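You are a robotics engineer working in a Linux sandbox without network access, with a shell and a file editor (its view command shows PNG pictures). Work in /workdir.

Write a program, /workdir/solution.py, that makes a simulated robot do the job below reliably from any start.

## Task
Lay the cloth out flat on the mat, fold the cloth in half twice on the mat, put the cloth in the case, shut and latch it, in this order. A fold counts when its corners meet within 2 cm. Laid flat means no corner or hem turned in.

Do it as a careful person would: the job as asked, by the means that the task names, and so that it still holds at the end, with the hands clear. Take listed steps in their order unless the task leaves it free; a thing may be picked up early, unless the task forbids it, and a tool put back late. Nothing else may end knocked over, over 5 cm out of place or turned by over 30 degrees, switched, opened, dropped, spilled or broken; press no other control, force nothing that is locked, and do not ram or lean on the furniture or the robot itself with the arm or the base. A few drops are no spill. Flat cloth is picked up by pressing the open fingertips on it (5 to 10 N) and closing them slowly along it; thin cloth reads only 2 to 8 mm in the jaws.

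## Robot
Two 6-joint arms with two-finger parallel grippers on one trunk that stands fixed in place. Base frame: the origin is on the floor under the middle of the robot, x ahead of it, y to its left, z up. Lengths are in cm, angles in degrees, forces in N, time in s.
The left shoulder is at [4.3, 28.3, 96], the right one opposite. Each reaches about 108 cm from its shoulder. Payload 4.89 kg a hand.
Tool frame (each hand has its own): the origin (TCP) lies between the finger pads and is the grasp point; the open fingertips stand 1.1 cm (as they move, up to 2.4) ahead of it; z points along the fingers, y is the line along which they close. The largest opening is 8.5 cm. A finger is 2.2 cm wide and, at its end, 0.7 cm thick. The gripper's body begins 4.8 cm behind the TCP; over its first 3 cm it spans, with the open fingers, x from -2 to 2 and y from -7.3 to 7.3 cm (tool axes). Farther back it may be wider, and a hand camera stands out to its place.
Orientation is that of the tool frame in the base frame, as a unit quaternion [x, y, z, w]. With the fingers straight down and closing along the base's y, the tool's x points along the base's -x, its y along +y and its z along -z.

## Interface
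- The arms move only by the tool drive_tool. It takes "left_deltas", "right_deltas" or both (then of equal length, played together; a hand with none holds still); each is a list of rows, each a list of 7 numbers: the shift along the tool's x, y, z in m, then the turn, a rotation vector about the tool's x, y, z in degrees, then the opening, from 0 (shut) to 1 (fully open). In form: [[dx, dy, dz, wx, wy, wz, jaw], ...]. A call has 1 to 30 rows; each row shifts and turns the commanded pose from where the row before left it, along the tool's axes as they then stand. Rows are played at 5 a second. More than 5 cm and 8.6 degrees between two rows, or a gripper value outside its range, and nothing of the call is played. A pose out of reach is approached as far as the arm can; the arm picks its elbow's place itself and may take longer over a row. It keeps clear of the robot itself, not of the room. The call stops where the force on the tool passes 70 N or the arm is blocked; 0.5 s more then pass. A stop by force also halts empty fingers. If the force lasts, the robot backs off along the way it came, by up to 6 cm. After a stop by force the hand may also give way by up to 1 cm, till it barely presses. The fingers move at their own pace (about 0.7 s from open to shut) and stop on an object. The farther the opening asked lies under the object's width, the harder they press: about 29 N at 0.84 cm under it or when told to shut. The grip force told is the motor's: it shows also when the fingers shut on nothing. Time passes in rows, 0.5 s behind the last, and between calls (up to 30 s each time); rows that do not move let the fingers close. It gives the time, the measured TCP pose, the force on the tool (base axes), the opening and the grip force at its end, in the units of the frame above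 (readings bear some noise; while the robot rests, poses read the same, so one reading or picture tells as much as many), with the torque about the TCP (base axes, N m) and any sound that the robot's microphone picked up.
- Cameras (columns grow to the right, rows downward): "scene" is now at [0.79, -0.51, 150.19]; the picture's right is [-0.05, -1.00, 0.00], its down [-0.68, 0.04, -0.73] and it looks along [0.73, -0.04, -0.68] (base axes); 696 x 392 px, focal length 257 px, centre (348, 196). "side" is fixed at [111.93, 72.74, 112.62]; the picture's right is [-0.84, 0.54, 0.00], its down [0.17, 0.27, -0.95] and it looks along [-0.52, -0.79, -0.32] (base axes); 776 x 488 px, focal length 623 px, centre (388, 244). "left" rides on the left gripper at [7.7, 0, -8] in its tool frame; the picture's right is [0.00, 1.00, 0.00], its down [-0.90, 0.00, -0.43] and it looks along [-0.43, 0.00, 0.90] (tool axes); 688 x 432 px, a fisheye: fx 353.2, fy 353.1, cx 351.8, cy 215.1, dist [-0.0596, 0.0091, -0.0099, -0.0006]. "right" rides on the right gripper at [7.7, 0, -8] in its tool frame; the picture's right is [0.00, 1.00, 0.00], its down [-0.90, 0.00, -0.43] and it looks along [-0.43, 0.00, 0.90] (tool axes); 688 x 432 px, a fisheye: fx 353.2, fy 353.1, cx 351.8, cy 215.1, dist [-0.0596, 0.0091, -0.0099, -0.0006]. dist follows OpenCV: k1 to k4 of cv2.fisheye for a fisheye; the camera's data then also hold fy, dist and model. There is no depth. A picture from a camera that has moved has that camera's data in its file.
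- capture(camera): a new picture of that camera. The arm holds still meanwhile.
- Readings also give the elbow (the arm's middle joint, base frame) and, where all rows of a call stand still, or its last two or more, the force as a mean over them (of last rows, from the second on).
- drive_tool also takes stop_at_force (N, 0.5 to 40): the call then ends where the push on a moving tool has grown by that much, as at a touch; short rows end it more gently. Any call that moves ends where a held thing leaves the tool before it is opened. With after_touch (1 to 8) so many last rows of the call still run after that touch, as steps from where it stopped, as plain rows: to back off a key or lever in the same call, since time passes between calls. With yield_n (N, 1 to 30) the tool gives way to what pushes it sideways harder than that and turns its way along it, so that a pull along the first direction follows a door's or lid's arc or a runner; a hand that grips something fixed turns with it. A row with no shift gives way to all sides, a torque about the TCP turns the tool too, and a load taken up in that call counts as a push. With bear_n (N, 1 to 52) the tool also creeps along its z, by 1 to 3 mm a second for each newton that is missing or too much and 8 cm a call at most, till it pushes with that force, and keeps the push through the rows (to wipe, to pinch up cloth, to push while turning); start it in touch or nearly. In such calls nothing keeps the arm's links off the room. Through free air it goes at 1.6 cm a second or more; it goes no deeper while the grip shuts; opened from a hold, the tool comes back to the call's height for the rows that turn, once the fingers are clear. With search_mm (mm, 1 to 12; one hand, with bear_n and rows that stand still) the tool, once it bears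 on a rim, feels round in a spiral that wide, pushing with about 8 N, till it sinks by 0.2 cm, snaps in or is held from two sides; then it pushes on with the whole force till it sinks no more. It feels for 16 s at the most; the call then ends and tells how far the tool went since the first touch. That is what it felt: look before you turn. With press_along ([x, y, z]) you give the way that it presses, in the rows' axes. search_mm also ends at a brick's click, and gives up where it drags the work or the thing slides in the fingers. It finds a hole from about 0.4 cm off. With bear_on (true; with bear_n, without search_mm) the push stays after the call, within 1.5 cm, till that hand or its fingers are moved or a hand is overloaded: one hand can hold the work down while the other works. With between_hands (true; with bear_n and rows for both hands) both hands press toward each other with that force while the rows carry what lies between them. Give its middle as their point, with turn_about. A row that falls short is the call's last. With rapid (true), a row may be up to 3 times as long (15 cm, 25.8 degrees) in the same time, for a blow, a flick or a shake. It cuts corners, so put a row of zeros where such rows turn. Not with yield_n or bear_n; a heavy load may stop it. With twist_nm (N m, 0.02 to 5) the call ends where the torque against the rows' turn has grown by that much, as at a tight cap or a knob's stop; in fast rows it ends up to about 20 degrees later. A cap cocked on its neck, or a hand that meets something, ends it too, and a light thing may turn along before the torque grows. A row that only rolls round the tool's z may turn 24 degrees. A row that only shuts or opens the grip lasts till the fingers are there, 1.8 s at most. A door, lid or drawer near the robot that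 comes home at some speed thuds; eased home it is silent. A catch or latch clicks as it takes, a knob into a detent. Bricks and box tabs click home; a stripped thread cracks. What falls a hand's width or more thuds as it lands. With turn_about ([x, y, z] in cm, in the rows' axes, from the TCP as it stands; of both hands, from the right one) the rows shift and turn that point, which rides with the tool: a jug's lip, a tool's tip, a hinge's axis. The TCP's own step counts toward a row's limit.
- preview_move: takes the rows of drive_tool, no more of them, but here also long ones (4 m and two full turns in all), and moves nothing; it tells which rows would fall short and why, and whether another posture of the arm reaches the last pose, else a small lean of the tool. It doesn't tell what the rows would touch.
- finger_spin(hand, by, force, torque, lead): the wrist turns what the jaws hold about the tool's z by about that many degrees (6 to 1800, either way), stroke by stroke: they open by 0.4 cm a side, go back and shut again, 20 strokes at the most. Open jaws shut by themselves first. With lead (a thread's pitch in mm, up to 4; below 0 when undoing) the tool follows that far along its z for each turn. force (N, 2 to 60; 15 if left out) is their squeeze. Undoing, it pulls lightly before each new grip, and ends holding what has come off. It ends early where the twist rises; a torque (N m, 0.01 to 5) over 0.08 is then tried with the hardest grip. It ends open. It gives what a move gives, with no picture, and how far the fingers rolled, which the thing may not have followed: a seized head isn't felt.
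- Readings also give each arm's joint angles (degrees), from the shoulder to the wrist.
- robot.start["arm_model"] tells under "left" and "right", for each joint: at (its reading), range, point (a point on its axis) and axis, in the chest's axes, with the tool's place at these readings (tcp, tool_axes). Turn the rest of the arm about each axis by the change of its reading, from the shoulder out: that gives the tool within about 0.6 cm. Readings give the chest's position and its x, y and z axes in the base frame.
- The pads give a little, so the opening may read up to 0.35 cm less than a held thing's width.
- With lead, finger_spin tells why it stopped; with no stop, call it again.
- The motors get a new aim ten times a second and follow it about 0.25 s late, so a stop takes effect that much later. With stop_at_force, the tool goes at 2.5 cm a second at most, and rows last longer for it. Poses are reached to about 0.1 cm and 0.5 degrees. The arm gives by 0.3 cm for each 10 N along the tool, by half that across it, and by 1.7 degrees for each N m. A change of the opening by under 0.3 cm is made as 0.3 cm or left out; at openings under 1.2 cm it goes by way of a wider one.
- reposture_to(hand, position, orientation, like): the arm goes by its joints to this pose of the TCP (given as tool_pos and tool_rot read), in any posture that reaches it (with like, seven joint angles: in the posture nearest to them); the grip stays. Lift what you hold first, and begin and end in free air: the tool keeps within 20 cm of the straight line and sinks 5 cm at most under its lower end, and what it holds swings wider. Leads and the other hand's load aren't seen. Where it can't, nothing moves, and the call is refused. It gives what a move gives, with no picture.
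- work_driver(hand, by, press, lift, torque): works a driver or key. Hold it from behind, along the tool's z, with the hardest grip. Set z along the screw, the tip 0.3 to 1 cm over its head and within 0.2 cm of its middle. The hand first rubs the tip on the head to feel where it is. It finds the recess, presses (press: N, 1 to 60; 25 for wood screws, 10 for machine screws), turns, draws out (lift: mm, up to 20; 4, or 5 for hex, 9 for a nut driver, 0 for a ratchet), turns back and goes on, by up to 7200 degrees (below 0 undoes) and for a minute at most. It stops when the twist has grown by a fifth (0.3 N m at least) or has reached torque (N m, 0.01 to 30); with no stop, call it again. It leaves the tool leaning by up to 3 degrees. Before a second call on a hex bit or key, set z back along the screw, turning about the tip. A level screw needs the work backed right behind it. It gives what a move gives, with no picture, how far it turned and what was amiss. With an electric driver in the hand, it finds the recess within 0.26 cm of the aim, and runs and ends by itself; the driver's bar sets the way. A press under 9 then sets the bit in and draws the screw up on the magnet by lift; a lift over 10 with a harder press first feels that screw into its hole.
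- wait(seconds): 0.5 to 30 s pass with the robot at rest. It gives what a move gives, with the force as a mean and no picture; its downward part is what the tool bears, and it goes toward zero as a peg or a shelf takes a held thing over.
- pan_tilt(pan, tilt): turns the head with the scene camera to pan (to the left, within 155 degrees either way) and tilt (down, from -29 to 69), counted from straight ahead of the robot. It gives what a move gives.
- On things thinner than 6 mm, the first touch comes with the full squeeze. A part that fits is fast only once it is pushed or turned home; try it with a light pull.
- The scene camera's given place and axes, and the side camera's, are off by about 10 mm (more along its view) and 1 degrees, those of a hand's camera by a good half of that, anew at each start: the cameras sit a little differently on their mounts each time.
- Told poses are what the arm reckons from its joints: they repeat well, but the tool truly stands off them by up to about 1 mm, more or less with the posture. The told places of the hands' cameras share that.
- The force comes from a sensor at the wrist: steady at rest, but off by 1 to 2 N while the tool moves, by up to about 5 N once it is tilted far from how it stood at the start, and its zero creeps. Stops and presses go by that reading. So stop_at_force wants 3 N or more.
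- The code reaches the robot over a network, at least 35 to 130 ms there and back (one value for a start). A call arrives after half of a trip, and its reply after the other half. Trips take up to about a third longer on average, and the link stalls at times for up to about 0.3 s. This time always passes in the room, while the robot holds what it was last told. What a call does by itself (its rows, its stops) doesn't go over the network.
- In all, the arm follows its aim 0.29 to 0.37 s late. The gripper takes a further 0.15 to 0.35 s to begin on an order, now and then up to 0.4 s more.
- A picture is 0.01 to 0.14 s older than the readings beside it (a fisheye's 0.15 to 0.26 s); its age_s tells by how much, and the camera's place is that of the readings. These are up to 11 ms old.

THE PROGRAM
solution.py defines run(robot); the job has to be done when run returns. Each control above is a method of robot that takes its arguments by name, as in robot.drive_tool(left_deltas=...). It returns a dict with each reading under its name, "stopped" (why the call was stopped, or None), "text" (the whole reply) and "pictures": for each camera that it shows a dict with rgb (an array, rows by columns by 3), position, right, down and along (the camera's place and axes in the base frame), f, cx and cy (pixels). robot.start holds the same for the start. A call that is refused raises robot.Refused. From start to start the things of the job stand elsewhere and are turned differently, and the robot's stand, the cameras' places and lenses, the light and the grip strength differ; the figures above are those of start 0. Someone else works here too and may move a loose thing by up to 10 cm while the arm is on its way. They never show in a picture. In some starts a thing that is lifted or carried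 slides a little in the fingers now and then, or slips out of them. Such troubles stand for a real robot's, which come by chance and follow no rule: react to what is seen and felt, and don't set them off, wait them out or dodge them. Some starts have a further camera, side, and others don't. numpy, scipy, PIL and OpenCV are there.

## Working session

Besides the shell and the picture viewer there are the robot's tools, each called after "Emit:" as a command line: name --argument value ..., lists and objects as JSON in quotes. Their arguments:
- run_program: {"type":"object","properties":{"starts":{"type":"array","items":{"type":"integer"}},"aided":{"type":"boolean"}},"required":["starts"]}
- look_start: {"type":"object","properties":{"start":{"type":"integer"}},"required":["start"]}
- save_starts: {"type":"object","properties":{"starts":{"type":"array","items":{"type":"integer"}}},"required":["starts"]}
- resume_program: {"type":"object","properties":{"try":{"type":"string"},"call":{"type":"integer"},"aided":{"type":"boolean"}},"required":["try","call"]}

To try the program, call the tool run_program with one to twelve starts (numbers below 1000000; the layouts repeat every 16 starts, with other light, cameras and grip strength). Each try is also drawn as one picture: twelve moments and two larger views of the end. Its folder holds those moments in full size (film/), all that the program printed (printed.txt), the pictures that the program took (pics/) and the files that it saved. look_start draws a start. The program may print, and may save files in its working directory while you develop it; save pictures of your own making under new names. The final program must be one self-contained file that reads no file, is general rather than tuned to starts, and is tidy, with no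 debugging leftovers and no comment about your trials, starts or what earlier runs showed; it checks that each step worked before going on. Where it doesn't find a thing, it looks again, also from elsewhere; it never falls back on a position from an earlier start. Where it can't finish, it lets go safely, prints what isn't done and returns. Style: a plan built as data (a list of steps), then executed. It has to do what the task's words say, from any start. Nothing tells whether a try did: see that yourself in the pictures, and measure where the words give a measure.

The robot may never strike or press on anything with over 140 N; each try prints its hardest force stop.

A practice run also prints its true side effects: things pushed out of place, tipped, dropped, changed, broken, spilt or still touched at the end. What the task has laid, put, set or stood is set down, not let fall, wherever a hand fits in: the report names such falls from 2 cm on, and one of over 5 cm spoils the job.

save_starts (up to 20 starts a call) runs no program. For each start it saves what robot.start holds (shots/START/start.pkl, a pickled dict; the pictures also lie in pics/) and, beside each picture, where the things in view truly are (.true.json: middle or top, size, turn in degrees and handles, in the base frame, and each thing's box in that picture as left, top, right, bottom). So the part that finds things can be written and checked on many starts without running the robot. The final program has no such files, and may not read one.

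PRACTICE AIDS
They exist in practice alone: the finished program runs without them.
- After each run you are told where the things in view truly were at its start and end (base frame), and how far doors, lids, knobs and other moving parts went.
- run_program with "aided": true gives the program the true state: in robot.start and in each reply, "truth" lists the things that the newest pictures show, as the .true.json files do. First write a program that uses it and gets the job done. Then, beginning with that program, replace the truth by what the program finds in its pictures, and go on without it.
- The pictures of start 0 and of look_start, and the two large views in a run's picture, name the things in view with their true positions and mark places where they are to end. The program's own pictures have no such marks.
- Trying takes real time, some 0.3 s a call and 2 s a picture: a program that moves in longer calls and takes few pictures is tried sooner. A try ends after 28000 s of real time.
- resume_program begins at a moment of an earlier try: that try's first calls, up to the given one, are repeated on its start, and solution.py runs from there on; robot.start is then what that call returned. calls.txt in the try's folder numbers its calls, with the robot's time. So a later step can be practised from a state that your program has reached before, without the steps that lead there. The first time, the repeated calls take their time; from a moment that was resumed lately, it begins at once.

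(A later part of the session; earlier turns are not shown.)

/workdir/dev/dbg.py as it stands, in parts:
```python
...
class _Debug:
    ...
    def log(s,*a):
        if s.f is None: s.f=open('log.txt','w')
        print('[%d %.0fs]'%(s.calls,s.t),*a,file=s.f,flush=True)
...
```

Emit:
run_program --starts '[48,49,50,52,53,55,56,58,59,60,61,63]' --aided true

```text
start 48: the program ran to its end; ended at 761 s after 362 calls; force stops 0; side effects: lc cloth is still touched; picture: runs/079_start48/film.png
truly, at the start (base frame, cm): cloth middle [77.1, 34.0, 75.6], its own corners [[87.3, 34.7, 74.1], [80.0, 28.3, 74.1], [67.6, 35.0, 74.1], [73.2, 43.3, 74.1]], 30% lying open; mat top [81.0, 0.0, 74.2], turned -90.0 degrees; case latch middle [84.8, -30.5, 78.4], turned to 75.0 degrees (shut 0.0, open 75.0)
truly, at the end (base frame, cm): cloth middle [70.4, -0.3, 74.4], its own corners [[57.0, 13.2, 74.6], [79.1, 8.7, 74.3], [77.1, -13.3, 74.7], [57.1, -13.2, 73.5]], 87% lying open; mat top [81.0, 0.0, 74.2], turned -90.0 degrees; case latch middle [76.0, -33.7, 78.4], turned to 75.0 degrees (shut 0.0, open 75.0); case middle [75.9, -44.6, 76.9], turned 180.0 degrees
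truly, parts that move: case latch turns from 0 (shut) to 75 (open) degrees: 75 at the start, 75 to 75 on the way, 75 at the end; case lid turns from 0 (shut) to 112 (open) degrees: 112 at the start, 112 to 112 on the way, 112 at the end
Setback in 'lay the cloth out flat': a hand did not get through (stopped in row 18 (right hand): the held thing left the tool; the commanded pose is now the measured one).
time up

start 49: the program ran to its end; ended at 762 s after 405 calls; force stops 0; side effects: lc cloth is still touched; picture: runs/079_start49/film.png
truly, at the start (base frame, cm): cloth middle [73.9, 31.2, 75.7], its own corners [[82.5, 33.7, 74.1], [77.1, 25.7, 74.1], [64.4, 30.8, 74.1], [77.0, 33.0, 77.4]], 25% lying open; mat top [81.0, 0.0, 74.2], turned -90.0 degrees; case top [75.8, -33.0, 74.4], turned 7.0 degrees; case lid middle [74.2, -19.9, 88.7], turned to 112.0 degrees (shut 0.0, open 112.0); case middle [75.9, -33.4, 76.9], turned 7.0 degrees; case latch middle [77.2, -44.2, 78.4], turned to 75.0 degrees (shut 0.0, open 75.0)
truly, at the end (base frame, cm): cloth middle [60.8, 0.2, 88.9], its own corners [[61.5, -12.7, 103.0], [60.9, 12.6, 103.3], [61.1, 13.5, 76.0], [58.2, -11.9, 76.0]], 13% lying open; mat top [81.0, 0.0, 74.2], turned -90.0 degrees; case top [75.9, -44.9, 74.4], turned 180.0 degrees; case latch middle [76.0, -33.6, 78.4], turned to 75.0 degrees (shut 0.0, open 75.0)
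truly, parts that move: case lid turns from 0 (shut) to 112 (open) degrees: 112 at the start, 112 to 112 on the way, 112 at the end; case latch turns from 0 (shut) to 75 (open) degrees: 75 at the start, 75 to 75 on the way, 75 at the end
Setback in 'fold the cloth again': the second fold is not true.
time up

start 50: the program ran to its end; ended at 763 s after 389 calls; force stops 0; side effects: lc cloth is still touched; picture: runs/079_start50/film.png
truly, at the start (base frame, cm): cloth middle [73.5, 21.9, 75.6], its own corners [[80.3, 26.1, 74.1], [75.7, 18.3, 74.1], [64.1, 17.6, 74.1], [77.9, 20.1, 75.5]], 25% lying open; mat top [81.0, -10.0, 74.2], turned -90.0 degrees; case top [84.8, -30.7, 74.6], turned 68.0 degrees; case lid middle [72.5, -26.1, 88.9], turned to 112.0 degrees (shut 0.0, open 112.0); case middle [85.2, -30.9, 77.1], turned 68.0 degrees
truly, at the end (base frame, cm): cloth middle [73.5, 13.1, 75.2], its own corners [[71.1, -4.8, 74.3], [72.4, 12.2, 74.1], [75.6, 30.3, 74.4], [73.3, 11.0, 74.2]], 41% lying open; mat top [81.0, -10.0, 74.2], turned -90.0 degrees; case latch middle [75.7, -43.7, 78.4], turned to 75.0 degrees (shut 0.0, open 75.0)
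truly, parts that move: case lid turns from 0 (shut) to 112 (open) degrees: 112 at the start, 112 to 112 on the way, 112 at the end; case latch turns from 0 (shut) to 75 (open) degrees: 75 at the start, 75 to 75 on the way, 75 at the end
Setback in 'lay the cloth out flat': a hand did not get through (stopped in row 2 (left hand): the held thing left the tool; the commanded pose is now the measured one).
Setback in 'lay the cloth out flat': a hand did not get through (stopped in row 2 (left hand): the held thing left the tool; the commanded pose is now the measured one).
Setback in 'fold the cloth once': the fingers did not get hold of the hem.
Setback in 'fold the cloth once': the cloth no longer lies flat.
time up

start 52: the program ran to its end; ended at 761 s after 366 calls; force stops 1, the hardest at 70 N; side effects: none; picture: runs/079_start52/film.png
truly, at the start (base frame, cm): cloth middle [83.0, 31.4, 76.2], its own corners [[91.4, 34.3, 74.1], [85.6, 25.7, 74.1], [73.8, 33.6, 74.1], [87.7, 32.7, 74.2]], 25% lying open; mat top [81.0, 0.0, 74.2], turned -90.0 degrees; case top [87.0, -20.8, 74.6], turned 162.0 degrees; case lid middle [82.9, -33.5, 88.6], turned to 112.0 degrees (shut 0.0, open 112.0)
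truly, at the end (base frame, cm): cloth middle [81.3, -0.3, 74.5], its own corners [[91.7, 13.6, 74.8], [89.6, -12.4, 74.4], [68.7, -14.4, 74.3], [68.6, 12.9, 74.3]], 82% lying open; mat top [81.0, 0.0, 74.2], turned -90.0 degrees; case latch middle [76.1, -33.4, 78.4], turned to 75.0 degrees (shut 0.0, open 75.0); case middle [76.2, -44.3, 76.9], turned -180.0 degrees
truly, parts that move: case lid turns from 0 (shut) to 112 (open) degrees: 112 at the start, 112 to 112 on the way, 112 at the end; case latch turns from 0 (shut) to 75 (open) degrees: 75 at the start, 75 to 75 on the way, 75 at the end
Setback in 'lay the cloth out flat': a hand did not get through (stopped in row 14 (left hand): the arm was blocked (arm near the other arm); the commanded pose is now the measured one).
Setback in 'lay the cloth out flat': the fingers did not get hold of the hem.
time up

start 53: the program ran to its end; ended at 425 s after 228 calls; force stops 0; side effects: none; picture: runs/079_start53/film.png
truly, at the start (base frame, cm): cloth middle [83.2, 34.0, 75.6], its own corners [[90.8, 39.0, 74.1], [88.7, 31.2, 74.1], [74.1, 25.0, 74.1], [86.0, 38.8, 79.0]], 30% lying open; mat top [86.0, 0.0, 74.2], turned -90.0 degrees; case top [76.9, -27.3, 74.5], turned 7.0 degrees; case lid middle [75.2, -14.4, 88.9], turned to 112.0 degrees (shut 0.0, open 112.0); case middle [77.0, -27.8, 77.0], turned 7.0 degrees; case latch middle [78.4, -38.6, 78.4], turned to 75.0 degrees (shut 0.0, open 75.0)
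truly, at the end (base frame, cm): cloth middle [78.9, -6.9, 74.9], its own corners [[73.5, -14.3, 74.3], [72.7, -13.0, 74.3], [75.4, -15.4, 74.3], [74.0, -13.9, 74.8]], 27% lying open; mat top [86.0, 0.0, 74.2], turned -90.0 degrees; case top [81.2, -44.9, 74.4], turned -180.0 degrees; case lid middle [81.2, -58.1, 88.7], turned to 112.0 degrees (shut 0.0, open 112.0)
truly, parts that move: case lid turns from 0 (shut) to 112 (open) degrees: 112 at the start, 112 to 112 on the way, 112 at the end; case latch turns from 0 (shut) to 75 (open) degrees: 75 at the start, 75 to 75 on the way, 75 at the end

start 55: the program ran to its end; ended at 766 s after 375 calls; force stops 0; side effects: none; picture: runs/079_start55/film.png
truly, at the start (base frame, cm): cloth middle [82.1, 11.6, 75.6], its own corners [[91.9, 13.5, 74.1], [85.8, 6.4, 74.1], [71.3, 10.8, 74.1], [83.2, 19.0, 76.7]], 27% lying open; mat top [81.0, -20.0, 74.2], turned -90.0 degrees; case top [74.4, -42.7, 74.5], turned -4.0 degrees; case lid middle [75.3, -29.7, 89.0], turned to 112.0 degrees (shut 0.0, open 112.0); case middle [74.4, -43.2, 77.0], turned -4.0 degrees; case latch middle [73.7, -54.0, 78.4], turned to 75.0 degrees (shut 0.0, open 75.0)
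truly, at the end (base frame, cm): cloth middle [73.4, -19.5, 74.5], its own corners [[66.1, -33.3, 74.3], [68.8, -31.2, 74.4], [67.4, -6.2, 75.4], [67.4, -6.1, 75.3]], 51% lying open; mat top [81.0, -20.0, 74.2], turned -90.0 degrees; case top [76.0, -65.1, 74.4], turned -180.0 degrees; case latch middle [76.0, -53.8, 78.4], turned to 75.0 degrees (shut 0.0, open 75.0)
truly, parts that move: case lid turns from 0 (shut) to 112 (open) degrees: 112 at the start, 112 to 112 on the way, 112 at the end; case latch turns from 0 (shut) to 75 (open) degrees: 75 at the start, 75 to 75 on the way, 75 at the end
Setback in 'lay the cloth out flat': the fingers did not get hold of the hem.
Setback in 'fold the cloth again': the cloth is out of the left hand's reach.
time up

start 56: the program ran to its end; ended at 762 s after 395 calls; force stops 0; side effects: lc cloth is still touched; picture: runs/079_start56/film.png
truly, at the start (base frame, cm): cloth middle [77.4, 27.5, 76.2], its own corners [[83.9, 32.8, 74.1], [81.8, 24.0, 74.1], [68.4, 17.9, 75.0], [79.1, 25.1, 77.7]], 27% lying open; mat top [81.0, -5.0, 74.2], turned -90.0 degrees; case top [80.8, -37.5, 74.4], turned 84.0 degrees; case lid middle [67.7, -36.2, 88.7], turned to 112.0 degrees (shut 0.0, open 112.0); case middle [81.2, -37.5, 76.9], turned 84.0 degrees
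truly, at the end (base frame, cm): cloth middle [73.9, 15.9, 75.0], its own corners [[71.2, 11.3, 75.2], [77.6, -0.5, 74.8], [67.8, 6.1, 74.5], [73.5, 26.2, 76.7]], 43% lying open; mat top [81.0, -5.0, 74.2], turned -90.0 degrees; case latch middle [75.8, -38.7, 78.4], turned to 75.0 degrees (shut 0.0, open 75.0)
truly, parts that move: case lid turns from 0 (shut) to 112 (open) degrees: 112 at the start, 112 to 112 on the way, 112 at the end; case latch turns from 0 (shut) to 75 (open) degrees: 75 at the start, 75 to 75 on the way, 75 at the end
Setback in 'fold the cloth again': the fingers did not get both layers.
Setback in 'fold the cloth again': the cloth no longer lies folded.
time up

start 58: the program ran to its end; ended at 587 s after 289 calls; force stops 0; side effects: none; picture: runs/079_start58/film.png
truly, at the start (base frame, cm): cloth middle [83.7, 31.1, 75.6], its own corners [[92.5, 33.9, 74.1], [86.7, 26.6, 74.1], [75.5, 31.5, 74.1], [88.8, 34.6, 78.2]], 25% lying open; mat top [86.0, -5.0, 74.2], turned -90.0 degrees; case top [84.8, -29.1, 74.5], turned -41.0 degrees; case latch middle [77.4, -37.7, 78.4], turned to 75.0 degrees (shut 0.0, open 75.0); case lid middle [93.4, -19.3, 88.9], turned to 112.0 degrees (shut 0.0, open 112.0); case middle [84.5, -29.5, 77.0], turned -41.0 degrees
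truly, at the end (base frame, cm): cloth middle [78.9, -0.3, 74.7], its own corners [[73.2, 5.5, 75.3], [75.2, 3.8, 74.4], [72.2, 6.9, 74.9], [71.8, 6.7, 74.3]], 27% lying open; mat top [86.0, -5.0, 74.2], turned -90.0 degrees; case top [81.0, -50.9, 74.4], turned -179.0 degrees
truly, parts that move: case latch turns from 0 (shut) to 75 (open) degrees: 75 at the start, 75 to 75 on the way, 75 at the end; case lid turns from 0 (shut) to 112 (open) degrees: 112 at the start, 112 to 112 on the way, 112 at the end

start 59: the program ran to its end; ended at 469 s after 238 calls; force stops 0; side effects: none; picture: runs/079_start59/film.png
truly, at the start (base frame, cm): cloth middle [75.0, 27.9, 76.1], its own corners [[82.7, 29.2, 74.1], [76.8, 21.7, 74.1], [63.8, 25.1, 74.1], [79.9, 31.3, 76.6]], 25% lying open; mat top [81.0, -10.0, 74.2], turned -90.0 degrees; case top [81.8, -32.0, 74.5], turned -122.0 degrees; case latch middle [72.2, -26.1, 78.6], turned to 75.0 degrees (shut 0.0, open 75.0); case lid middle [93.0, -39.1, 88.7], turned to 112.0 degrees (shut 0.0, open 112.0); case middle [81.4, -31.8, 77.0], turned -122.0 degrees
truly, at the end (base frame, cm): cloth middle [72.5, -4.8, 75.1], its own corners [[68.4, 2.5, 74.7], [71.3, 3.0, 74.6], [67.3, 3.0, 74.3], [66.7, 2.6, 74.3]], 26% lying open; mat top [81.0, -10.0, 74.2], turned -90.0 degrees; case top [76.0, -54.9, 74.4], turned -180.0 degrees
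truly, parts that move: case latch turns from 0 (shut) to 75 (open) degrees: 75 at the start, 75 to 75 on the way, 75 at the end; case lid turns from 0 (shut) to 112 (open) degrees: 112 at the start, 112 to 112 on the way, 112 at the end

start 60: the program ran to its end; ended at 761 s after 361 calls; force stops 1, the hardest at 70 N; side effects: lc cloth is still touched; picture: runs/079_start60/film.png
truly, at the start (base frame, cm): cloth middle [78.6, 44.6, 75.5], its own corners [[86.8, 51.6, 74.1], [85.9, 42.9, 74.1], [70.4, 36.5, 74.1], [73.7, 42.1, 76.8]], 34% lying open; mat top [81.0, 10.0, 74.2], turned -90.0 degrees; case top [74.2, -32.3, 74.4], turned 1.0 degrees; case lid middle [74.1, -19.1, 88.7], turned to 112.0 degrees (shut 0.0, open 112.0); case middle [74.2, -32.7, 76.9], turned 1.0 degrees; case latch middle [74.3, -43.6, 78.4], turned to 75.0 degrees (shut 0.0, open 75.0)
truly, at the end (base frame, cm): cloth middle [69.1, 5.2, 74.8], its own corners [[59.5, -8.4, 74.1], [77.9, -2.6, 74.3], [74.1, 17.3, 74.4], [58.7, 16.2, 76.3]], 64% lying open; mat top [81.0, 10.0, 74.2], turned -90.0 degrees; case top [76.5, -34.7, 74.4], turned -180.0 degrees; case latch middle [76.5, -23.4, 78.4], turned to 75.0 degrees (shut 0.0, open 75.0); case middle [76.5, -34.3, 76.9], turned -180.0 degrees
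truly, parts that move: case lid turns from 0 (shut) to 112 (open) degrees: 112 at the start, 112 to 112 on the way, 112 at the end; case latch turns from 0 (shut) to 75 (open) degrees: 75 at the start, 75 to 75 on the way, 75 at the end
Setback in 'lay the cloth out flat': the fingers did not get hold of the hem.
time up

start 61: the program ran to its end; ended at 490 s after 249 calls; force stops 0; side effects: none; picture: runs/079_start61/film.png
truly, at the start (base frame, cm): cloth middle [74.0, 31.8, 75.4], its own corners [[84.4, 34.7, 74.1], [79.0, 27.6, 74.1], [64.0, 29.5, 74.1], [64.3, 37.8, 74.1]], 32% lying open; mat top [81.0, 0.0, 74.2], turned -90.0 degrees; case top [83.9, -28.5, 74.5], turned 61.0 degrees; case lid middle [72.2, -22.3, 88.8], turned to 112.0 degrees (shut 0.0, open 112.0); case middle [84.3, -28.7, 77.0], turned 61.0 degrees; case latch middle [93.8, -34.0, 78.5], turned to 75.0 degrees (shut 0.0, open 75.0)
truly, at the end (base frame, cm): cloth middle [72.9, -5.4, 75.0], its own corners [[68.2, -12.9, 74.4], [67.4, -13.1, 74.4], [68.8, -13.3, 74.9], [70.7, -13.5, 74.9]], 25% lying open; mat top [81.0, 0.0, 74.2], turned -90.0 degrees; case top [76.0, -44.8, 74.4], turned 180.0 degrees; case lid middle [75.9, -58.0, 88.7], turned to 112.0 degrees (shut 0.0, open 112.0); case latch middle [76.0, -33.5, 78.4], turned to 75.0 degrees (shut 0.0, open 75.0); case middle [76.0, -44.4, 76.9], turned 180.0 degrees
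truly, parts that move: case lid turns from 0 (shut) to 112 (open) degrees: 112 at the start, 112 to 112 on the way, 112 at the end; case latch turns from 0 (shut) to 75 (open) degrees: 75 at the start, 75 to 75 on the way, 75 at the end

start 63: the program ran to its end; ended at 764 s after 381 calls; force stops 1, the hardest at 72 N; side effects: none; picture: runs/079_start63/film.png
truly, at the start (base frame, cm): cloth middle [77.6, 24.7, 75.8], its own corners [[86.8, 28.7, 75.1], [82.0, 20.3, 74.1], [68.1, 23.5, 74.1], [77.4, 31.8, 77.8]], 26% lying open; mat top [81.0, -10.0, 74.2], turned -90.0 degrees; case top [80.7, -30.2, 74.6], turned 136.0 degrees; case lid middle [71.5, -39.8, 88.7], turned to 112.0 degrees (shut 0.0, open 112.0); case middle [81.0, -29.9, 77.1], turned 136.0 degrees; case latch middle [88.6, -22.2, 78.6], turned to 75.0 degrees (shut 0.0, open 75.0)
truly, at the end (base frame, cm): cloth middle [84.4, -0.8, 74.7], its own corners [[86.0, -14.4, 74.3], [77.4, -13.6, 75.2], [71.5, 12.2, 74.1], [88.7, 11.7, 74.1]], 64% lying open; mat top [81.0, -10.0, 74.2], turned -90.0 degrees; case top [76.2, -54.9, 74.4], turned -180.0 degrees; case latch middle [76.1, -43.6, 78.4], turned to 75.0 degrees (shut 0.0, open 75.0); case middle [76.2, -54.5, 76.9], turned -180.0 degrees
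truly, parts that move: case lid turns from 0 (shut) to 112 (open) degrees: 112 at the start, 112 to 112 on the way, 112 at the end; case latch turns from 0 (shut) to 75 (open) degrees: 75 at the start, 75 to 75 on the way, 75 at the end
Setback in 'lay the cloth out flat': the cloth slipped out of the fingers.
Setback in 'lay the cloth out flat': the fingers did not get hold of the hem.
time up
```

```bash
cd /workdir; cat > /tmp/an5.py <<'E'
import re,sys,glob,numpy as np
from ast import literal_eval as L
tot=[]
for d in sorted(sum((glob.glob('runs/'+a+'_*') for a in sys.argv[1:]),[])):
    out=[];K=None;dr=[];turn=0
    for l in open(d+'/log.txt'):
        m=re.search(r'TRUE cloth look (\[\[.*?\]\]).*open ([\d.]+)',l)
        if m: K=np.array(L(m[1])); out.append('<%s>'%m[2])
        m=re.search(r'TURN (\S+)',l)
        if m: turn=int(m[1])
        m=re.search(r"GRIP \[\('(\w+)', 0, ([\d.]+), array\(\[ *([-\d.]+) *, *([-\d.]+) *\]\), ([\d.]+)",l)
        if m:
            g=np.array([float(m[3]),float(m[4])]); dg=np.linalg.norm(K[:,:2]-g,axis=1); kg=dg.argmin()
            out.append('%s%d/%d:%s'%(m[1][0],kg,turn,m[5][1:])+('*' if float(m[5])<0.14 else '')+('(%.0f)'%dg.min() if dg.min()>4.5 else ''))
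            tot.append((kg%2,dg.min(),float(m[5]),abs(turn)))
        m=re.search(r'\[\d+ (\d+)s\] (STEP|TROUBLE|LENGTH|STRETCHED|FACE|VARIANT|CHOOSE) (.*)',l)
        if m:
            k=m[2]; 
            if k=='STEP': out.append('\n   @%s %s:'%(m[1],m[3])) if any(w in m[3] for w in('cloth',)) else None
            elif k=='TROUBLE': out.append('!!%s!!'%m[3][:45])
            elif k=='FACE': out.append('FACE'+m[3][:m[3].index(']')+1])
            elif k=='CHOOSE': out.append('|')
            else: out.append(k[0]+m[3].split()[0] if k!='VARIANT' else m[3])
        if 'flat?' in l: out.append('f?')
    print(d[-2:],' '.join(out))
tot=np.array(tot)
for k in range(2):
  for t in (0,45):
    s=tot[(tot[:,0]==k)&(tot[:,1]<4.5)&(tot[:,3]==t)]; print('parity',k,'turn',t,len(s),'miss',(s[:,2]<0.14).sum(),'thick',(s[:,2]>0.3).sum())
E
python3 /tmp/an5.py 079 | sed 's/ f?//g'
```

```text
48 (45, -45, 0, 45) 2.6 
   @119 lay the cloth out flat: <0.30> | l0/45:.28 <0.33> L25.5 r2/45:.15 S22.7 <0.41> l3/45:.19 S16.0 <0.52> | l0/45:.19 <0.30> L29.8 r2/45:.0* r2/-45:.15 S35.0 <0.48> l1/45:.19 S22.6 <0.64> | l0/45:.19 <0.40> L32.6 r2/45:.03* r2/-45:.25 S32.9 <0.35> l3/45:.19 S19.9 <0.61> | FACE[0.15, 0.12] !!a hand did not get through (stopped in row 18!! 
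   @606 lay the cloth out flat: <0.25> | l3/45:.19 <0.35> L27.5 r2/45:.19 S26.8 <0.71> l1/45:.19 S22.2 <0.85> |
49 (0, 45, -45, 0) 3.0 
   @125 lay the cloth out flat: <0.25> | l2/0:.2 <0.39> L29.2 r0/0:.2 S29.9 <0.57> l1/0:.07* l1/45:.48 l1/-45:.2 S21.7 <0.77> | FACE[0.2, 0.2] <0.99> | <0.99> 
   @365 fold the cloth once: FACE[0.17, 0.2] <0.51> 
   @418 fold the cloth again: <0.46> <0.35> !!the second fold is not true!! 
   @486 lay the cloth out flat: | l2/0:.2 <0.55> L30.1 r0/0:.2 S31.7 <0.38> l3/0:.2 S19.3 <0.70> | FACE[0.2, 0.17] S18.5 <0.96> | <0.97> | FACE[0.17, 0.17] <0.99> | <0.98> | FACE[0.17, 0.17]
50 (45, -45, 0, 45) 2.6 
   @132 lay the cloth out flat: <0.25> | l2/45:.32 l2/-45:.8 l2/0:.28 <0.47> L30.0 r0/45:.2 S29.5 <0.56> l1/45:.28 !!a hand did not get through (stopped in row 2 !! 
   @309 lay the cloth out flat: <0.56> | FACE[0.15, 0.15] <0.89> | <0.89> | FACE[0.15, 0.15] S21.4 <0.97> | FACE[0.15, 0.15] <0.99> | FACE[0.15, 0.15] S19.8 <1.00> | <1.00> | FACE[0.15, 0.15] <1.00> | !!a hand did not get through (stopped in row 2 !! 
   @637 lay the cloth out flat: <1.00> 
   @643 fold the cloth once: FACE[0.0, 0.15] !!the fingers did not get hold of the hem!! 
   @697 fold the cloth once: <0.83> !!the cloth no longer lies flat!! 
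   @710 lay the cloth out flat: <0.83> | l2/45:.2 <0.41> L33.8
52 (0, 45, -45, 0) 2.6 
   @124 lay the cloth out flat: <0.25> | l2/0:.28 <0.34> L29.4 r0/0:.21 S31.5 <0.38> l1/0:.16 S17.2 <0.69> | !!a hand did not get through (stopped in row 14!! 
   @288 lay the cloth out flat: <0.76> | l1/0:.12* l1/45:.23 <0.50> L27.8 r3/0:.37(5) r3/45:.23 S27.7 <0.60> l2/0:.23 S24.9 <0.60> | FACE[0.16, 0.16] <0.96> | <0.98> | FACE[0.12, 0.0] !!the fingers did not get hold of the hem!! 
   @595 lay the cloth out flat: <0.95> | l3/0:.07* l3/45:.21 <0.48> L27.5 r1/0:.0* r1/45:.21 S29.7 <0.46> l0/0:.23 S22.6
53 (-45, 45, 0, -45) 2.6 
   @127 lay the cloth out flat: <0.30> | l2/-45:.2 <0.38> L29.6 r0/-45:.2 S30.7 <0.35> l3/-45:.24 S24.1 <0.94> | FACE[0.16, 0.16] <1.00> 
   @306 fold the cloth once: FACE[0.16, 0.16] <0.53> 
   @360 fold the cloth again: <0.49> <0.27> 
   @424 put the cloth in the case:
55 (-45, 45, 0, -45) 3.0 
   @129 lay the cloth out flat: <0.27> | l2/-45:.19 <0.30> L23.1 l0/-45:.19 <0.36> L26.7 r3/-45:.24 S27.2 <0.43> l2/-45:.19 S20.4 <0.64> | FACE[0.16, 0.0] !!the fingers did not get hold of the hem!! 
   @359 lay the cloth out flat: <0.54> | l2/-45:.16 <0.43> L35.6 r0/-45:.19 S35.0 <0.49> l3/-45:.19 S24.5 <0.43> | l2/-45:.19 <0.44> L34.0 r0/-45:.19 S34.3 <0.39> l1/-45:.19 S22.8 <0.74> | FACE[0.24, 0.16] <0.97> | <1.00> 
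   @693 fold the cloth once: FACE[0.16, 0.16] <0.51> 
   @747 fold the cloth again: !!the cloth is out of the left hand's reach!! 
   @759 fold the cloth again:
56 (0, 45, -45, 0) 3.0 
   @122 lay the cloth out flat: <0.27> | l2/0:.2 <0.35> L25.7 r0/0:.2 S29.5 <0.35> l1/0:.0* l1/45:.0* l1/-45:.2 S22.5 <0.77> | FACE[0.16, 0.16] <0.96> | FACE[0.16, 0.16] S20.0 <1.00> | FACE[0.16, 0.16] <1.00> 
   @438 fold the cloth once: FACE[0.16, 0.2] <0.51> 
   @491 fold the cloth again: !!the fingers did not get both layers!! 
   @538 fold the cloth again: <0.47> !!the cloth no longer lies folded!! 
   @551 lay the cloth out flat: <0.47> | l1/0:.12* l1/45:.16 <0.50> L35.2 r3/0:.08* r3/45:.2 S35.7 <0.44> l2/0:.2 S21.2 <0.64> | l3/0:.16 <0.43> L29.6
58 (-45, 45, 0, -45) 3.0 
   @128 lay the cloth out flat: <0.25> | l3/-45:.19 <0.28> L18.9 l2/-45:.0* l2/45:.0* l2/0:.15 <0.41> L29.0 r0/-45:.19 S30.8 <0.41> l1/-45:.19 S23.5 <0.88> | <0.89> | FACE[0.15, 0.15] <1.00> 
   @466 fold the cloth once: FACE[0.15, 0.19] <0.52> 
   @520 fold the cloth again: <0.47> <0.27> 
   @586 put the cloth in the case:
59 (45, -45, 0, 45) 3.0 
   @126 lay the cloth out flat: <0.25> | l2/45:.23 <0.40> L28.2 r0/45:.2 S31.0 <0.48> l3/45:.32 l3/-45:.2 S24.1 <0.86> | FACE[0.16, 0.16] <1.00> 
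   @342 fold the cloth once: FACE[0.16, 0.16] <0.51> 
   @400 fold the cloth again: <0.49> <0.26> 
   @468 put the cloth in the case:
60 (-45, 45, 0, -45) 2.6 
   @127 lay the cloth out flat: <0.34> | l3/-45:.27 <0.30> L24.0 r1/-45:.24 S26.8 <0.38> l0/-45:.19 S22.0 <0.68> | FACE[0.0, 0.0] !!the fingers did not get hold of the hem!! 
   @316 lay the cloth out flat: <0.65> | l1/-45:.24 <0.38> L25.9 r3/-45:.24 S26.9 <0.37> l2/-45:.0* l2/45:.24 S15.4 <0.35> | l1/-45:.27 <0.40> L28.3 r3/-45:.19 S31.5 <0.39> l0/-45:.27 S20.1 <0.35> | l3/-45:.24 <0.33> L25.2 r1/-45:.19 S25.7 <0.29> l2/-45:.19 S20.7 <0.58> | FACE[0.16, 0.0]
61 (0, 45, -45, 0) 2.6 
   @132 lay the cloth out flat: <0.32> | l3/0:.0* l3/45:.19 <0.43> L31.4 r1/0:.0* r1/45:.19 S33.8 <0.43> l0/0:.15 S22.4 <0.81> | FACE[0.15, 0.15] <0.96> 
   @369 fold the cloth once: FACE[0.15, 0.15] <0.53> 
   @423 fold the cloth again: <0.46> <0.25> 
   @489 put the cloth in the case:
63 (45, -45, 0, 45) 3.0 
   @124 lay the cloth out flat: <0.26> | l0/45:.23 <0.33> L26.6 r2/45:.21 S25.3 !!the cloth slipped out of the fingers!! 
   @219 lay the cloth out flat: <0.36> | l2/45:.16 <0.47> L25.6 r0/45:.23 S30.9 <0.63> l3/45:.21 S21.9 <0.79> | FACE[0.21, 0.16] <0.95> | FACE[0.21, 0.16] S21.6 <0.99> | <1.00> | FACE[0.23, 0.21] <0.95> | FACE[0.21, 0.0] !!the fingers did not get hold of the hem!! 
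   @564 lay the cloth out flat: <0.91> | l2/45:.23 <0.38> L31.7 r0/45:.15 r0/-45:.15 r0/0:.21 S32.7 <0.49> l3/45:.32 l3/-45:.21 S23.6 <0.64> |
parity 0 turn 0 15 miss 0 thick 0
parity 0 turn 45 39 miss 5 thick 4
parity 1 turn 0 12 miss 9 thick 0
parity 1 turn 45 37 miss 1 thick 3
```

```bash
cd /workdir; for s in 53 59 61; do echo == $s; sed -n '/STEP fold the cloth once/,/STEP put the/p' runs/079_start$s/log.txt | grep -v "  view\|saved\|drive\|landed\|flat?" | cut -c1-210; done
```

```text
== 53
[158 306s] STEP fold the cloth once
[167 322s] TRUE cloth at brink [[87.9, -14.4, 74.3], [61.3, -13.5, 72.2], [61.8, 13.8, 72.6], [88.8, 12.8, 74.3]] top 74.9 d01,12,23,30,02,13=[26.7 27.3 27.1 27.2 38.5 38.1] open 0.98
[167 322s] places {'left': np.float64(11.82192331751493), 'right': np.float64(-11.69414949729096)} [np.float64(11.71), np.float64(-11.6)] brink [63.13 -0.17]
[169 327s] TRUE cloth under [[87.9, -14.4, 74.3], [61.3, -13.5, 72.2], [61.8, 13.8, 72.6], [88.8, 12.8, 74.3]] top 74.9 d01,12,23,30,02,13=[26.7 27.3 27.1 27.2 38.5 38.1] open 0.98
[169 327s] force [-0.3 -0.3 -0.5] [-3.3 -1.2  2.8]
[171 329s] TRUE cloth brushed [[87.9, -14.4, 74.3], [60.7, -13.4, 74.6], [61.5, 13.9, 74.3], [88.8, 12.8, 74.3]] top 74.9 d01,12,23,30,02,13=[27.2 27.3 27.3 27.2 38.7 38.4] open 1.00
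[173 332s] FACE [0.16, 0.16] [array([63.12, 11.71, 76.67]), array([ 63.1 , -11.95,  76.67])]
[173 332s] TRUE cloth face [[86.6, -15.0, 74.3], [61.1, -13.2, 77.5], [61.9, 13.8, 77.2], [88.5, 12.1, 74.3]] top 77.5 d01,12,23,30,02,13=[25.8 27.  26.8 27.2 38.1 37.4] open 0.97
[178 338s] TRUE cloth hanging [[66.5, -14.9, 77.0], [67.2, -13.3, 104.2], [66.8, 13.7, 103.2], [68.1, 12.1, 75.7]] top 104.2 d01,12,23,30,02,13=[27.3 27.  27.6 27.1 38.8 38.2] open 0.09
[178 338s] hand z 102.07557158901236
[183 346s] TRUE cloth half laid [[73.5, -15.1, 74.3], [83.3, -13.1, 85.6], [83.4, 13.8, 84.7], [71.4, 12.1, 74.3]] top 85.6 d01,12,23,30,02,13=[15.1 26.9 16.  27.3 32.3 30.1] open 0.61
[183 346s] ends [ 71.63  12.17  73.73 -15.23]
[187 354s] TRUE cloth laid [[73.4, -15.1, 74.3], [73.1, -14.7, 74.3], [71.9, 12.5, 74.3], [71.4, 12.1, 74.3]] top 75.5 d01,12,23,30,02,13=[ 0.5 27.2  0.6 27.3 27.6 26.9] open 0.53
[187 354s] held [1.36 3.33]
[191 360s] TRUE cloth look [[73.4, -15.1, 74.3], [73.1, -14.7, 74.3], [71.9, 12.5, 74.3], [71.4, 12.1, 74.3]] top 75.5 d01,12,23,30,02,13=[ 0.5 27.2  0.6 27.3 27.6 26.9] open 0.53
[191 360s] area 386
[191 360s] folded? 1 [-0.13  0.3   0.12  0.21] gaps [0.57 0.13 0.33 0.53] out 0.37
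[191 360s] STEP fold the cloth again
[191 360s] folded? 1 [-0.13  0.3   0.12  0.21] gaps [0.57 0.13 0.33 0.53] out 0.37
[195 369s]   edge right [85.3  7.3] [0.2  0.49]
[199 380s] GRIP [('right', 2, 4.5, array([81.7,  7.6]), 0.24, True)]
[199 380s] TRUE cloth scooped [[73.9, -14.8, 74.3], [73.8, -14.1, 74.4], [72.4, 13.4, 74.3], [71.9, 12.3, 74.3]] top 76.9 d01,12,23,30,02,13=[ 0.7 27.5  1.2 27.2 28.2 26.5] open 0.47
[201 384s] TRUE cloth in [[73.9, -14.8, 74.3], [73.8, -14.1, 74.4], [72.6, 13.4, 74.3], [72.0, 12.3, 74.3]] top 82.1 d01,12,23,30,02,13=[ 0.7 27.5  1.3 27.2 28.2 26.5] open 0.44
[204 388s] TRUE cloth slid [[73.9, -14.8, 74.3], [73.8, -14.1, 74.4], [72.4, 12.3, 77.1], [71.3, 11.0, 76.5]] top 78.0 d01,12,23,30,02,13=[ 0.7 26.6  1.8 26.  27.3 25.3] open 0.47
[206 391s] TRUE cloth shut [[73.9, -14.8, 74.3], [73.3, -13.6, 74.3], [72.8, 12.5, 77.8], [71.6, 11.4, 76.7]] top 78.0 d01,12,23,30,02,13=[ 1.3 26.3  2.  26.4 27.5 25.2] open 0.47
[206 391s] END GRIP 0.24 slant 32
[215 403s] TRUE cloth look [[73.5, -14.3, 74.3], [72.7, -12.9, 74.3], [72.8, 12.9, 78.7], [71.6, 11.8, 77.5]] top 78.7 d01,12,23,30,02,13=[ 1.6 26.2  2.  26.4 27.6 24.9] open 0.49
[215 403s] area 384
[215 403s] held 3.08 inset 1.49 [ 72.82 -14.51] 27.713677842252757 [72.92 10.14]
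[218 413s] TRUE cloth over [[73.5, -14.3, 74.3], [72.7, -13.0, 74.3], [75.1, -13.7, 78.6], [73.8, -12.8, 77.7]] top 78.8 d01,12,23,30,02,13=[1.5 5.  1.8 3.7 4.6 3.6] open 0.26
[218 413s] goal [ 74.96 -11.18] [ 74.9  -11.07  75.84 -10.8   33.48  38.24] [ 0.8  0.  -0.1]
[222 417s] TRUE cloth laid [[73.5, -14.3, 74.3], [72.7, -13.0, 74.3], [75.4, -15.4, 74.3], [74.0, -13.9, 74.8]] top 77.5 d01,12,23,30,02,13=[1.5 3.6 2.1 0.8 2.2 1.7] open 0.27
[228 424s] TRUE cloth look [[73.5, -14.3, 74.3], [72.7, -13.0, 74.3], [75.4, -15.4, 74.3], [74.0, -13.9, 74.8]] top 77.5 d01,12,23,30,02,13=[1.5 3.6 2.1 0.8 2.2 1.7] open 0.27
[228 424s] area 193
[228 424s] folded? 2 [-0.13 -0.38  0.19  0.44] gaps [0.08 0.25 0.   1.41] out 0.62
[228 424s] STEP put the cloth in the case
== 59
[168 342s] STEP fold the cloth once
[177 359s] TRUE cloth at brink [[82.4, -16.3, 74.3], [56.7, -13.7, 71.6], [56.8, 12.9, 72.8], [83.9, 10.9, 74.1]] top 75.2 d01,12,23,30,02,13=[26.  26.6 27.2 27.2 38.9 36.8] open 0.97
[177 359s] places {'left': np.float64(20.591277257008734), 'right': np.float64(-2.166811273554548)} [np.float64(21.49), np.float64(-1.57)] brink [58.16 -9.94]
[179 365s] TRUE cloth under [[82.4, -16.3, 74.3], [56.7, -13.7, 71.6], [56.8, 12.9, 72.8], [83.9, 10.9, 74.1]] top 75.2 d01,12,23,30,02,13=[26.  26.6 27.2 27.2 38.9 36.8] open 0.97
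[179 365s] force [-1.  -2.3  0.2] [0.6 1.1 0.5]
[181 367s] TRUE cloth brushed [[82.4, -16.3, 74.3], [56.4, -13.7, 74.3], [56.5, 12.9, 74.3], [83.9, 10.9, 74.1]] top 75.9 d01,12,23,30,02,13=[26.1 26.6 27.5 27.2 39.  36.9] open 0.98
[183 371s] FACE [0.16, 0.16] [array([58.18, 10.6 , 76.62]), array([ 58.1 , -12.08,  76.62])]
[183 371s] TRUE cloth face [[82.4, -16.3, 74.3], [57.0, -13.5, 77.1], [56.9, 12.7, 77.2], [83.7, 11.0, 74.1]] top 77.2 d01,12,23,30,02,13=[25.7 26.2 27.  27.3 38.7 36.4] open 0.97
[188 377s] TRUE cloth hanging [[63.6, -24.3, 76.1], [62.0, -22.7, 103.2], [62.0, 3.4, 103.2], [63.5, 2.8, 75.6]] top 103.2 d01,12,23,30,02,13=[27.2 26.1 27.6 27.1 38.8 37.6] open 0.12
[188 377s] hand z 101.95466268960082
[193 386s] TRUE cloth half laid [[66.0, -24.0, 74.3], [78.5, -22.7, 84.8], [78.5, 3.3, 84.9], [66.0, 3.4, 74.6]] top 84.9 d01,12,23,30,02,13=[16.4 26.  16.2 27.4 31.8 30.7] open 0.62
[193 386s] ends [ 66.06   3.35  66.26 -23.95]
[197 394s] TRUE cloth laid [[66.0, -24.0, 74.3], [67.1, -23.5, 74.4], [66.6, 3.3, 74.4], [66.0, 3.4, 74.3]] top 75.8 d01,12,23,30,02,13=[ 1.2 26.8  0.6 27.4 27.3 26.9] open 0.51
[197 394s] held [0.69 0.91]
[201 400s] TRUE cloth look [[66.0, -24.0, 74.3], [67.1, -23.5, 74.4], [66.6, 3.3, 74.4], [66.0, 3.4, 74.3]] top 75.8 d01,12,23,30,02,13=[ 1.2 26.8  0.6 27.4 27.3 26.9] open 0.51
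[201 400s] area 386
[201 400s] folded? 1 [ 0.15  0.41  0.25 -0.09] gaps [0.23 0.16 0.41 0.17] out 0.34
[201 400s] STEP fold the cloth again
[201 400s] folded? 1 [ 0.15  0.41  0.25 -0.09] gaps [0.23 0.16 0.41 0.17] out 0.34
[205 410s]   edge left [ 80.  -17.8] [-0.29 -1.1 ]
[209 420s] GRIP [('left', 2, 4.5, array([ 76. , -18.9]), 0.23, True)]
[209 420s] TRUE cloth scooped [[66.0, -24.0, 74.3], [67.8, -24.3, 74.3], [67.7, 2.9, 74.4], [66.9, 3.3, 74.4]] top 76.5 d01,12,23,30,02,13=[ 1.8 27.2  0.9 27.3 27.  27.6] open 0.46
[211 425s] TRUE cloth in [[66.9, -24.4, 74.3], [68.9, -24.7, 74.6], [67.8, 2.8, 74.4], [67.0, 3.1, 74.3]] top 81.7 d01,12,23,30,02,13=[ 2.  27.5  0.9 27.5 27.2 27.9] open 0.42
[214 430s] TRUE cloth slid [[66.8, -23.3, 76.9], [69.0, -23.8, 77.0], [67.8, 2.8, 74.4], [67.0, 3.1, 74.3]] top 77.8 d01,12,23,30,02,13=[ 2.3 26.8  0.9 26.5 26.2 27.1] open 0.46
[216 432s] TRUE cloth shut [[67.0, -23.5, 76.9], [69.5, -24.1, 77.5], [67.1, 2.2, 74.4], [66.9, 2.9, 74.3]] top 77.7 d01,12,23,30,02,13=[ 2.6 26.6  0.7 26.5 25.8 27.3] open 0.45
[216 432s] END GRIP 0.2 slant 0
[225 445s] TRUE cloth look [[67.0, -23.5, 78.1], [69.4, -24.1, 78.6], [66.9, 1.9, 74.4], [66.7, 2.6, 74.3]] top 78.6 d01,12,23,30,02,13=[ 2.5 26.5  0.7 26.4 25.7 27.2] open 0.49
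[225 445s] area 367
[225 445s] held 3.25 inset 1.02 [66.33  2.45] 27.229785838656564 [ 67.45 -21.5 ]
[228 456s] TRUE cloth over [[67.9, 1.2, 78.1], [70.6, 2.0, 78.3], [67.3, 3.0, 74.3], [66.7, 2.7, 74.3]] top 79.6 d01,12,23,30,02,13=[2.8 5.3 0.7 4.3 4.2 5.6] open 0.26
[228 456s] goal [68.74 -0.68] [ 68.61  -0.68  76.02   2.82   1.85 -41.68] [ 1.2 -0.7  1.3]
[232 461s] TRUE cloth laid [[68.4, 2.5, 74.7], [71.3, 3.0, 74.6], [67.3, 3.0, 74.3], [66.7, 2.6, 74.3]] top 79.3 d01,12,23,30,02,13=[2.9 4.  0.7 1.7 1.3 4.6] open 0.26
[238 468s] TRUE cloth look [[68.4, 2.5, 74.7], [71.3, 3.0, 74.6], [67.3, 3.0, 74.3], [66.7, 2.6, 74.3]] top 79.3 d01,12,23,30,02,13=[2.9 4.  0.7 1.7 1.3 4.6] open 0.26
[238 468s] area 187
[238 468s] folded? 2 [ 0.01 -0.36 -0.37  0.29] gaps [0.57 0.14 0.31 0.44] out 0.34
[238 468s] STEP put the cloth in the case
== 61
[179 369s] STEP fold the cloth once
[188 385s] TRUE cloth at brink [[56.3, -13.3, 73.6], [83.8, -13.9, 74.3], [84.2, 12.8, 74.3], [56.7, 13.4, 73.7]] top 75.3 d01,12,23,30,02,13=[27.5 26.7 27.5 26.7 38.2 38.5] open 0.98
[188 385s] places {'left': np.float64(11.549926939597771), 'right': np.float64(-11.645279176253908)} [np.float64(11.25), np.float64(-11.25)] brink [57.95  0.01]
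[190 390s] TRUE cloth under [[56.3, -13.3, 73.6], [83.8, -13.9, 74.3], [84.2, 12.8, 74.3], [56.7, 13.4, 73.7]] top 75.3 d01,12,23,30,02,13=[27.5 26.7 27.5 26.7 38.2 38.5] open 0.98
[190 390s] force [-4.4 -3.   0.9] [ 1.3 -4.5  1.5]
[192 392s] TRUE cloth brushed [[56.3, -13.3, 74.3], [83.8, -13.9, 74.3], [84.2, 12.8, 74.3], [56.7, 13.4, 74.1]] top 75.3 d01,12,23,30,02,13=[27.5 26.7 27.5 26.7 38.2 38.5] open 0.98
[194 396s] FACE [0.15, 0.15] [array([57.91, 11.66, 76.61]), array([ 57.89, -11.65,  76.57])]
[194 396s] TRUE cloth face [[56.9, -13.3, 77.1], [83.6, -13.9, 74.3], [83.9, 12.9, 74.3], [57.2, 13.4, 77.0]] top 77.1 d01,12,23,30,02,13=[26.9 26.8 26.8 26.7 37.7 38.1] open 0.96
[199 402s] TRUE cloth hanging [[61.7, -13.3, 102.8], [62.3, -13.7, 75.3], [61.9, 12.8, 74.7], [61.6, 13.4, 102.3]] top 102.8 d01,12,23,30,02,13=[27.5 26.5 27.6 26.7 38.4 38.3] open 0.09
[199 402s] hand z 101.66376227421202
[204 410s] TRUE cloth half laid [[78.3, -13.3, 84.7], [65.9, -13.6, 74.3], [65.7, 13.0, 74.3], [78.3, 13.4, 84.1]] top 84.7 d01,12,23,30,02,13=[16.2 26.6 16.  26.7 31.  31.3] open 0.62
[204 410s] ends [ 65.75  13.11  65.75 -13.69]
[208 418s] TRUE cloth laid [[66.4, -13.4, 74.4], [65.9, -13.6, 74.3], [65.7, 13.0, 74.3], [66.4, 13.4, 74.3]] top 75.8 d01,12,23,30,02,13=[ 0.5 26.6  0.8 26.8 26.4 27. ] open 0.53
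[208 418s] held [0.59 0.61]
[212 423s] TRUE cloth look [[66.4, -13.4, 74.4], [65.9, -13.6, 74.3], [65.7, 13.0, 74.3], [66.4, 13.4, 74.3]] top 75.8 d01,12,23,30,02,13=[ 0.5 26.6  0.8 26.8 26.4 27. ] open 0.53
[212 423s] area 386
[212 423s] folded? 1 [ 0.43  0.94  0.07 -0.01] gaps [0.68 0.26 0.15 0.21] out 0.24
[212 423s] STEP fold the cloth again
[212 423s] folded? 1 [ 0.43  0.94  0.07 -0.01] gaps [0.68 0.26 0.15 0.21] out 0.24
[216 433s]   edge right [79.3  7.7] [-0.18  0.24]
[220 444s] GRIP [('right', 2, 4.5, array([75.3,  7.9]), 0.27, True)]
[220 444s] TRUE cloth scooped [[67.6, -13.0, 74.4], [66.9, -13.3, 74.3], [65.7, 13.0, 74.3], [67.1, 13.9, 74.4]] top 76.7 d01,12,23,30,02,13=[ 0.8 26.3  1.7 26.9 26.1 27.2] open 0.46
[222 448s] TRUE cloth in [[68.2, -12.7, 74.4], [67.4, -13.1, 74.3], [66.8, 14.0, 74.3], [68.7, 14.1, 74.3]] top 83.3 d01,12,23,30,02,13=[ 0.9 27.1  1.9 26.8 26.7 27.2] open 0.42
[225 453s] TRUE cloth slid [[68.2, -12.7, 74.4], [67.4, -13.1, 74.3], [66.3, 12.6, 77.2], [68.3, 13.7, 76.6]] top 79.4 d01,12,23,30,02,13=[ 0.9 25.9  2.4 26.5 25.5 26.9] open 0.44
[227 455s] TRUE cloth shut [[68.2, -12.7, 74.4], [67.4, -13.1, 74.3], [66.3, 13.0, 76.9], [68.5, 13.7, 77.3]] top 79.4 d01,12,23,30,02,13=[ 0.9 26.3  2.3 26.6 25.9 27. ] open 0.44
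[227 455s] END GRIP 0.15 slant 14
[236 467s] TRUE cloth look [[68.2, -12.7, 74.4], [67.4, -13.1, 74.3], [66.3, 13.1, 78.2], [68.6, 13.7, 78.5]] top 78.5 d01,12,23,30,02,13=[ 0.9 26.5  2.4 26.7 26.1 27.2] open 0.46
[236 467s] area 355
[236 467s] held 3.31 inset 1.25 [ 66.63 -12.85] 27.123196510591928 [66.86 10.96]
[239 478s] TRUE cloth over [[68.2, -12.9, 74.4], [67.4, -13.1, 74.3], [68.4, -11.5, 78.0], [70.9, -12.0, 78.3]] top 78.9 d01,12,23,30,02,13=[0.8 4.2 2.6 4.8 3.9 5.4] open 0.25
[239 478s] goal [68.9  -9.62] [68.95 -9.52 75.84 -5.45 15.5  41.39] [-1.3  0.9 -1.4]
[243 482s] TRUE cloth laid [[68.2, -12.9, 74.4], [67.4, -13.1, 74.4], [68.8, -13.3, 74.9], [70.7, -13.5, 74.9]] top 78.6 d01,12,23,30,02,13=[0.8 1.5 1.9 2.6 0.9 3.4] open 0.25
[249 489s] TRUE cloth look [[68.2, -12.9, 74.4], [67.4, -13.1, 74.4], [68.8, -13.3, 74.9], [70.7, -13.5, 74.9]] top 78.6 d01,12,23,30,02,13=[0.8 1.5 1.9 2.6 0.9 3.4] open 0.25
[249 489s] area 189
[249 489s] folded? 2 [ 0.91 -0.25 -0.3   0.43] gaps [0.61 0.87 0.24 1.4 ] out 0.42
[249 489s] STEP put the cloth in the case
```

```bash
cd /workdir; cat dev/mont.py dev/rows.py; for s in 53 58 59 61; do ls runs/079_start$s | grep "^d" | tail -9 | tr '\n' ' '; echo; done; python3 dev/mont.py 4 400 $(for s in 53 58 59 61; do ls runs/079_start$s/d*.jpg | tail -4; done)
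```

```text
import sys,cv2,numpy as np,glob,os
# usage: mont.py cols width files...
cols=int(sys.argv[1]);W=int(sys.argv[2]);fs=sys.argv[3:]
ims=[]
for f in fs:
    im=cv2.imread(f);H=int(W*432/688);s=min(W/im.shape[1],H/im.shape[0]);im=cv2.resize(im,None,fx=s,fy=s,interpolation=cv2.INTER_AREA if s<1 else cv2.INTER_CUBIC)
    c=np.zeros((H,W,3),np.uint8);c[:im.shape[0],:im.shape[1]]=im[:H,:W]
    p=f.split('/');cv2.putText(c,(p[-3][:14]+' ' if len(p)>2 else '')+p[-1][:-4],(3,13),0,.45,(0,0,255),1);ims.append(c)
while len(ims)%cols: ims.append(ims[0]*0)
cv2.imwrite('/tmp/m.png',np.vstack([np.hstack(ims[i:i+cols]) for i in range(0,len(ims),cols)]))
import sys,cv2,glob,numpy as np
# rows.py height pattern dirs... : one row (wrapped) per run of its debug pictures
H=int(sys.argv[1]);pat=sys.argv[2];rows=[];W=1900
for d in sys.argv[3:]:
    row=[]
    for f in sorted(glob.glob(d+'/d[0-9]*_'+pat+'.jpg')):
        im=cv2.imread(f)
        if im.shape[1]>1.7*im.shape[0] and 'both' not in f: im=im[:,:im.shape[1]//2]
        im=cv2.resize(im,(int(im.shape[1]*H/im.shape[0]),H),interpolation=cv2.INTER_AREA)
        cv2.putText(im,d.split('start')[-1]+':'+f.split('/')[-1][1:-4],(2,12),0,.42,(255,255,0),1)
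        if sum(i.shape[1] for i in row)+im.shape[1]>W: rows.append(row);row=[]
        row.append(im)
    if row: rows.append(row)
rows=[np.hstack(r) for r in rows];W=max(r.shape[1] for r in rows)
cv2.imwrite('/tmp/m.png',np.vstack([np.pad(r,((0,2),(0,W-r.shape[1]),(0,0))) for r in rows]))
d026_photo.jpg d027_look.jpg d028_photo.jpg d029_photo.jpg d030_look.jpg d031_photo.jpg d032_photo.jpg d033_photo.jpg d034_look.jpg 
d031_photo.jpg d032_look.jpg d033_photo.jpg d034_photo.jpg d035_look.jpg d036_photo.jpg d037_photo.jpg d038_photo.jpg d039_look.jpg 
d027_photo.jpg d028_look.jpg d029_photo.jpg d030_photo.jpg d031_look.jpg d032_photo.jpg d033_photo.jpg d034_photo.jpg d035_look.jpg 
d028_photo.jpg d029_look.jpg d030_photo.jpg d031_photo.jpg d032_look.jpg d033_photo.jpg d034_photo.jpg d035_photo.jpg d036_look.jpg 
```

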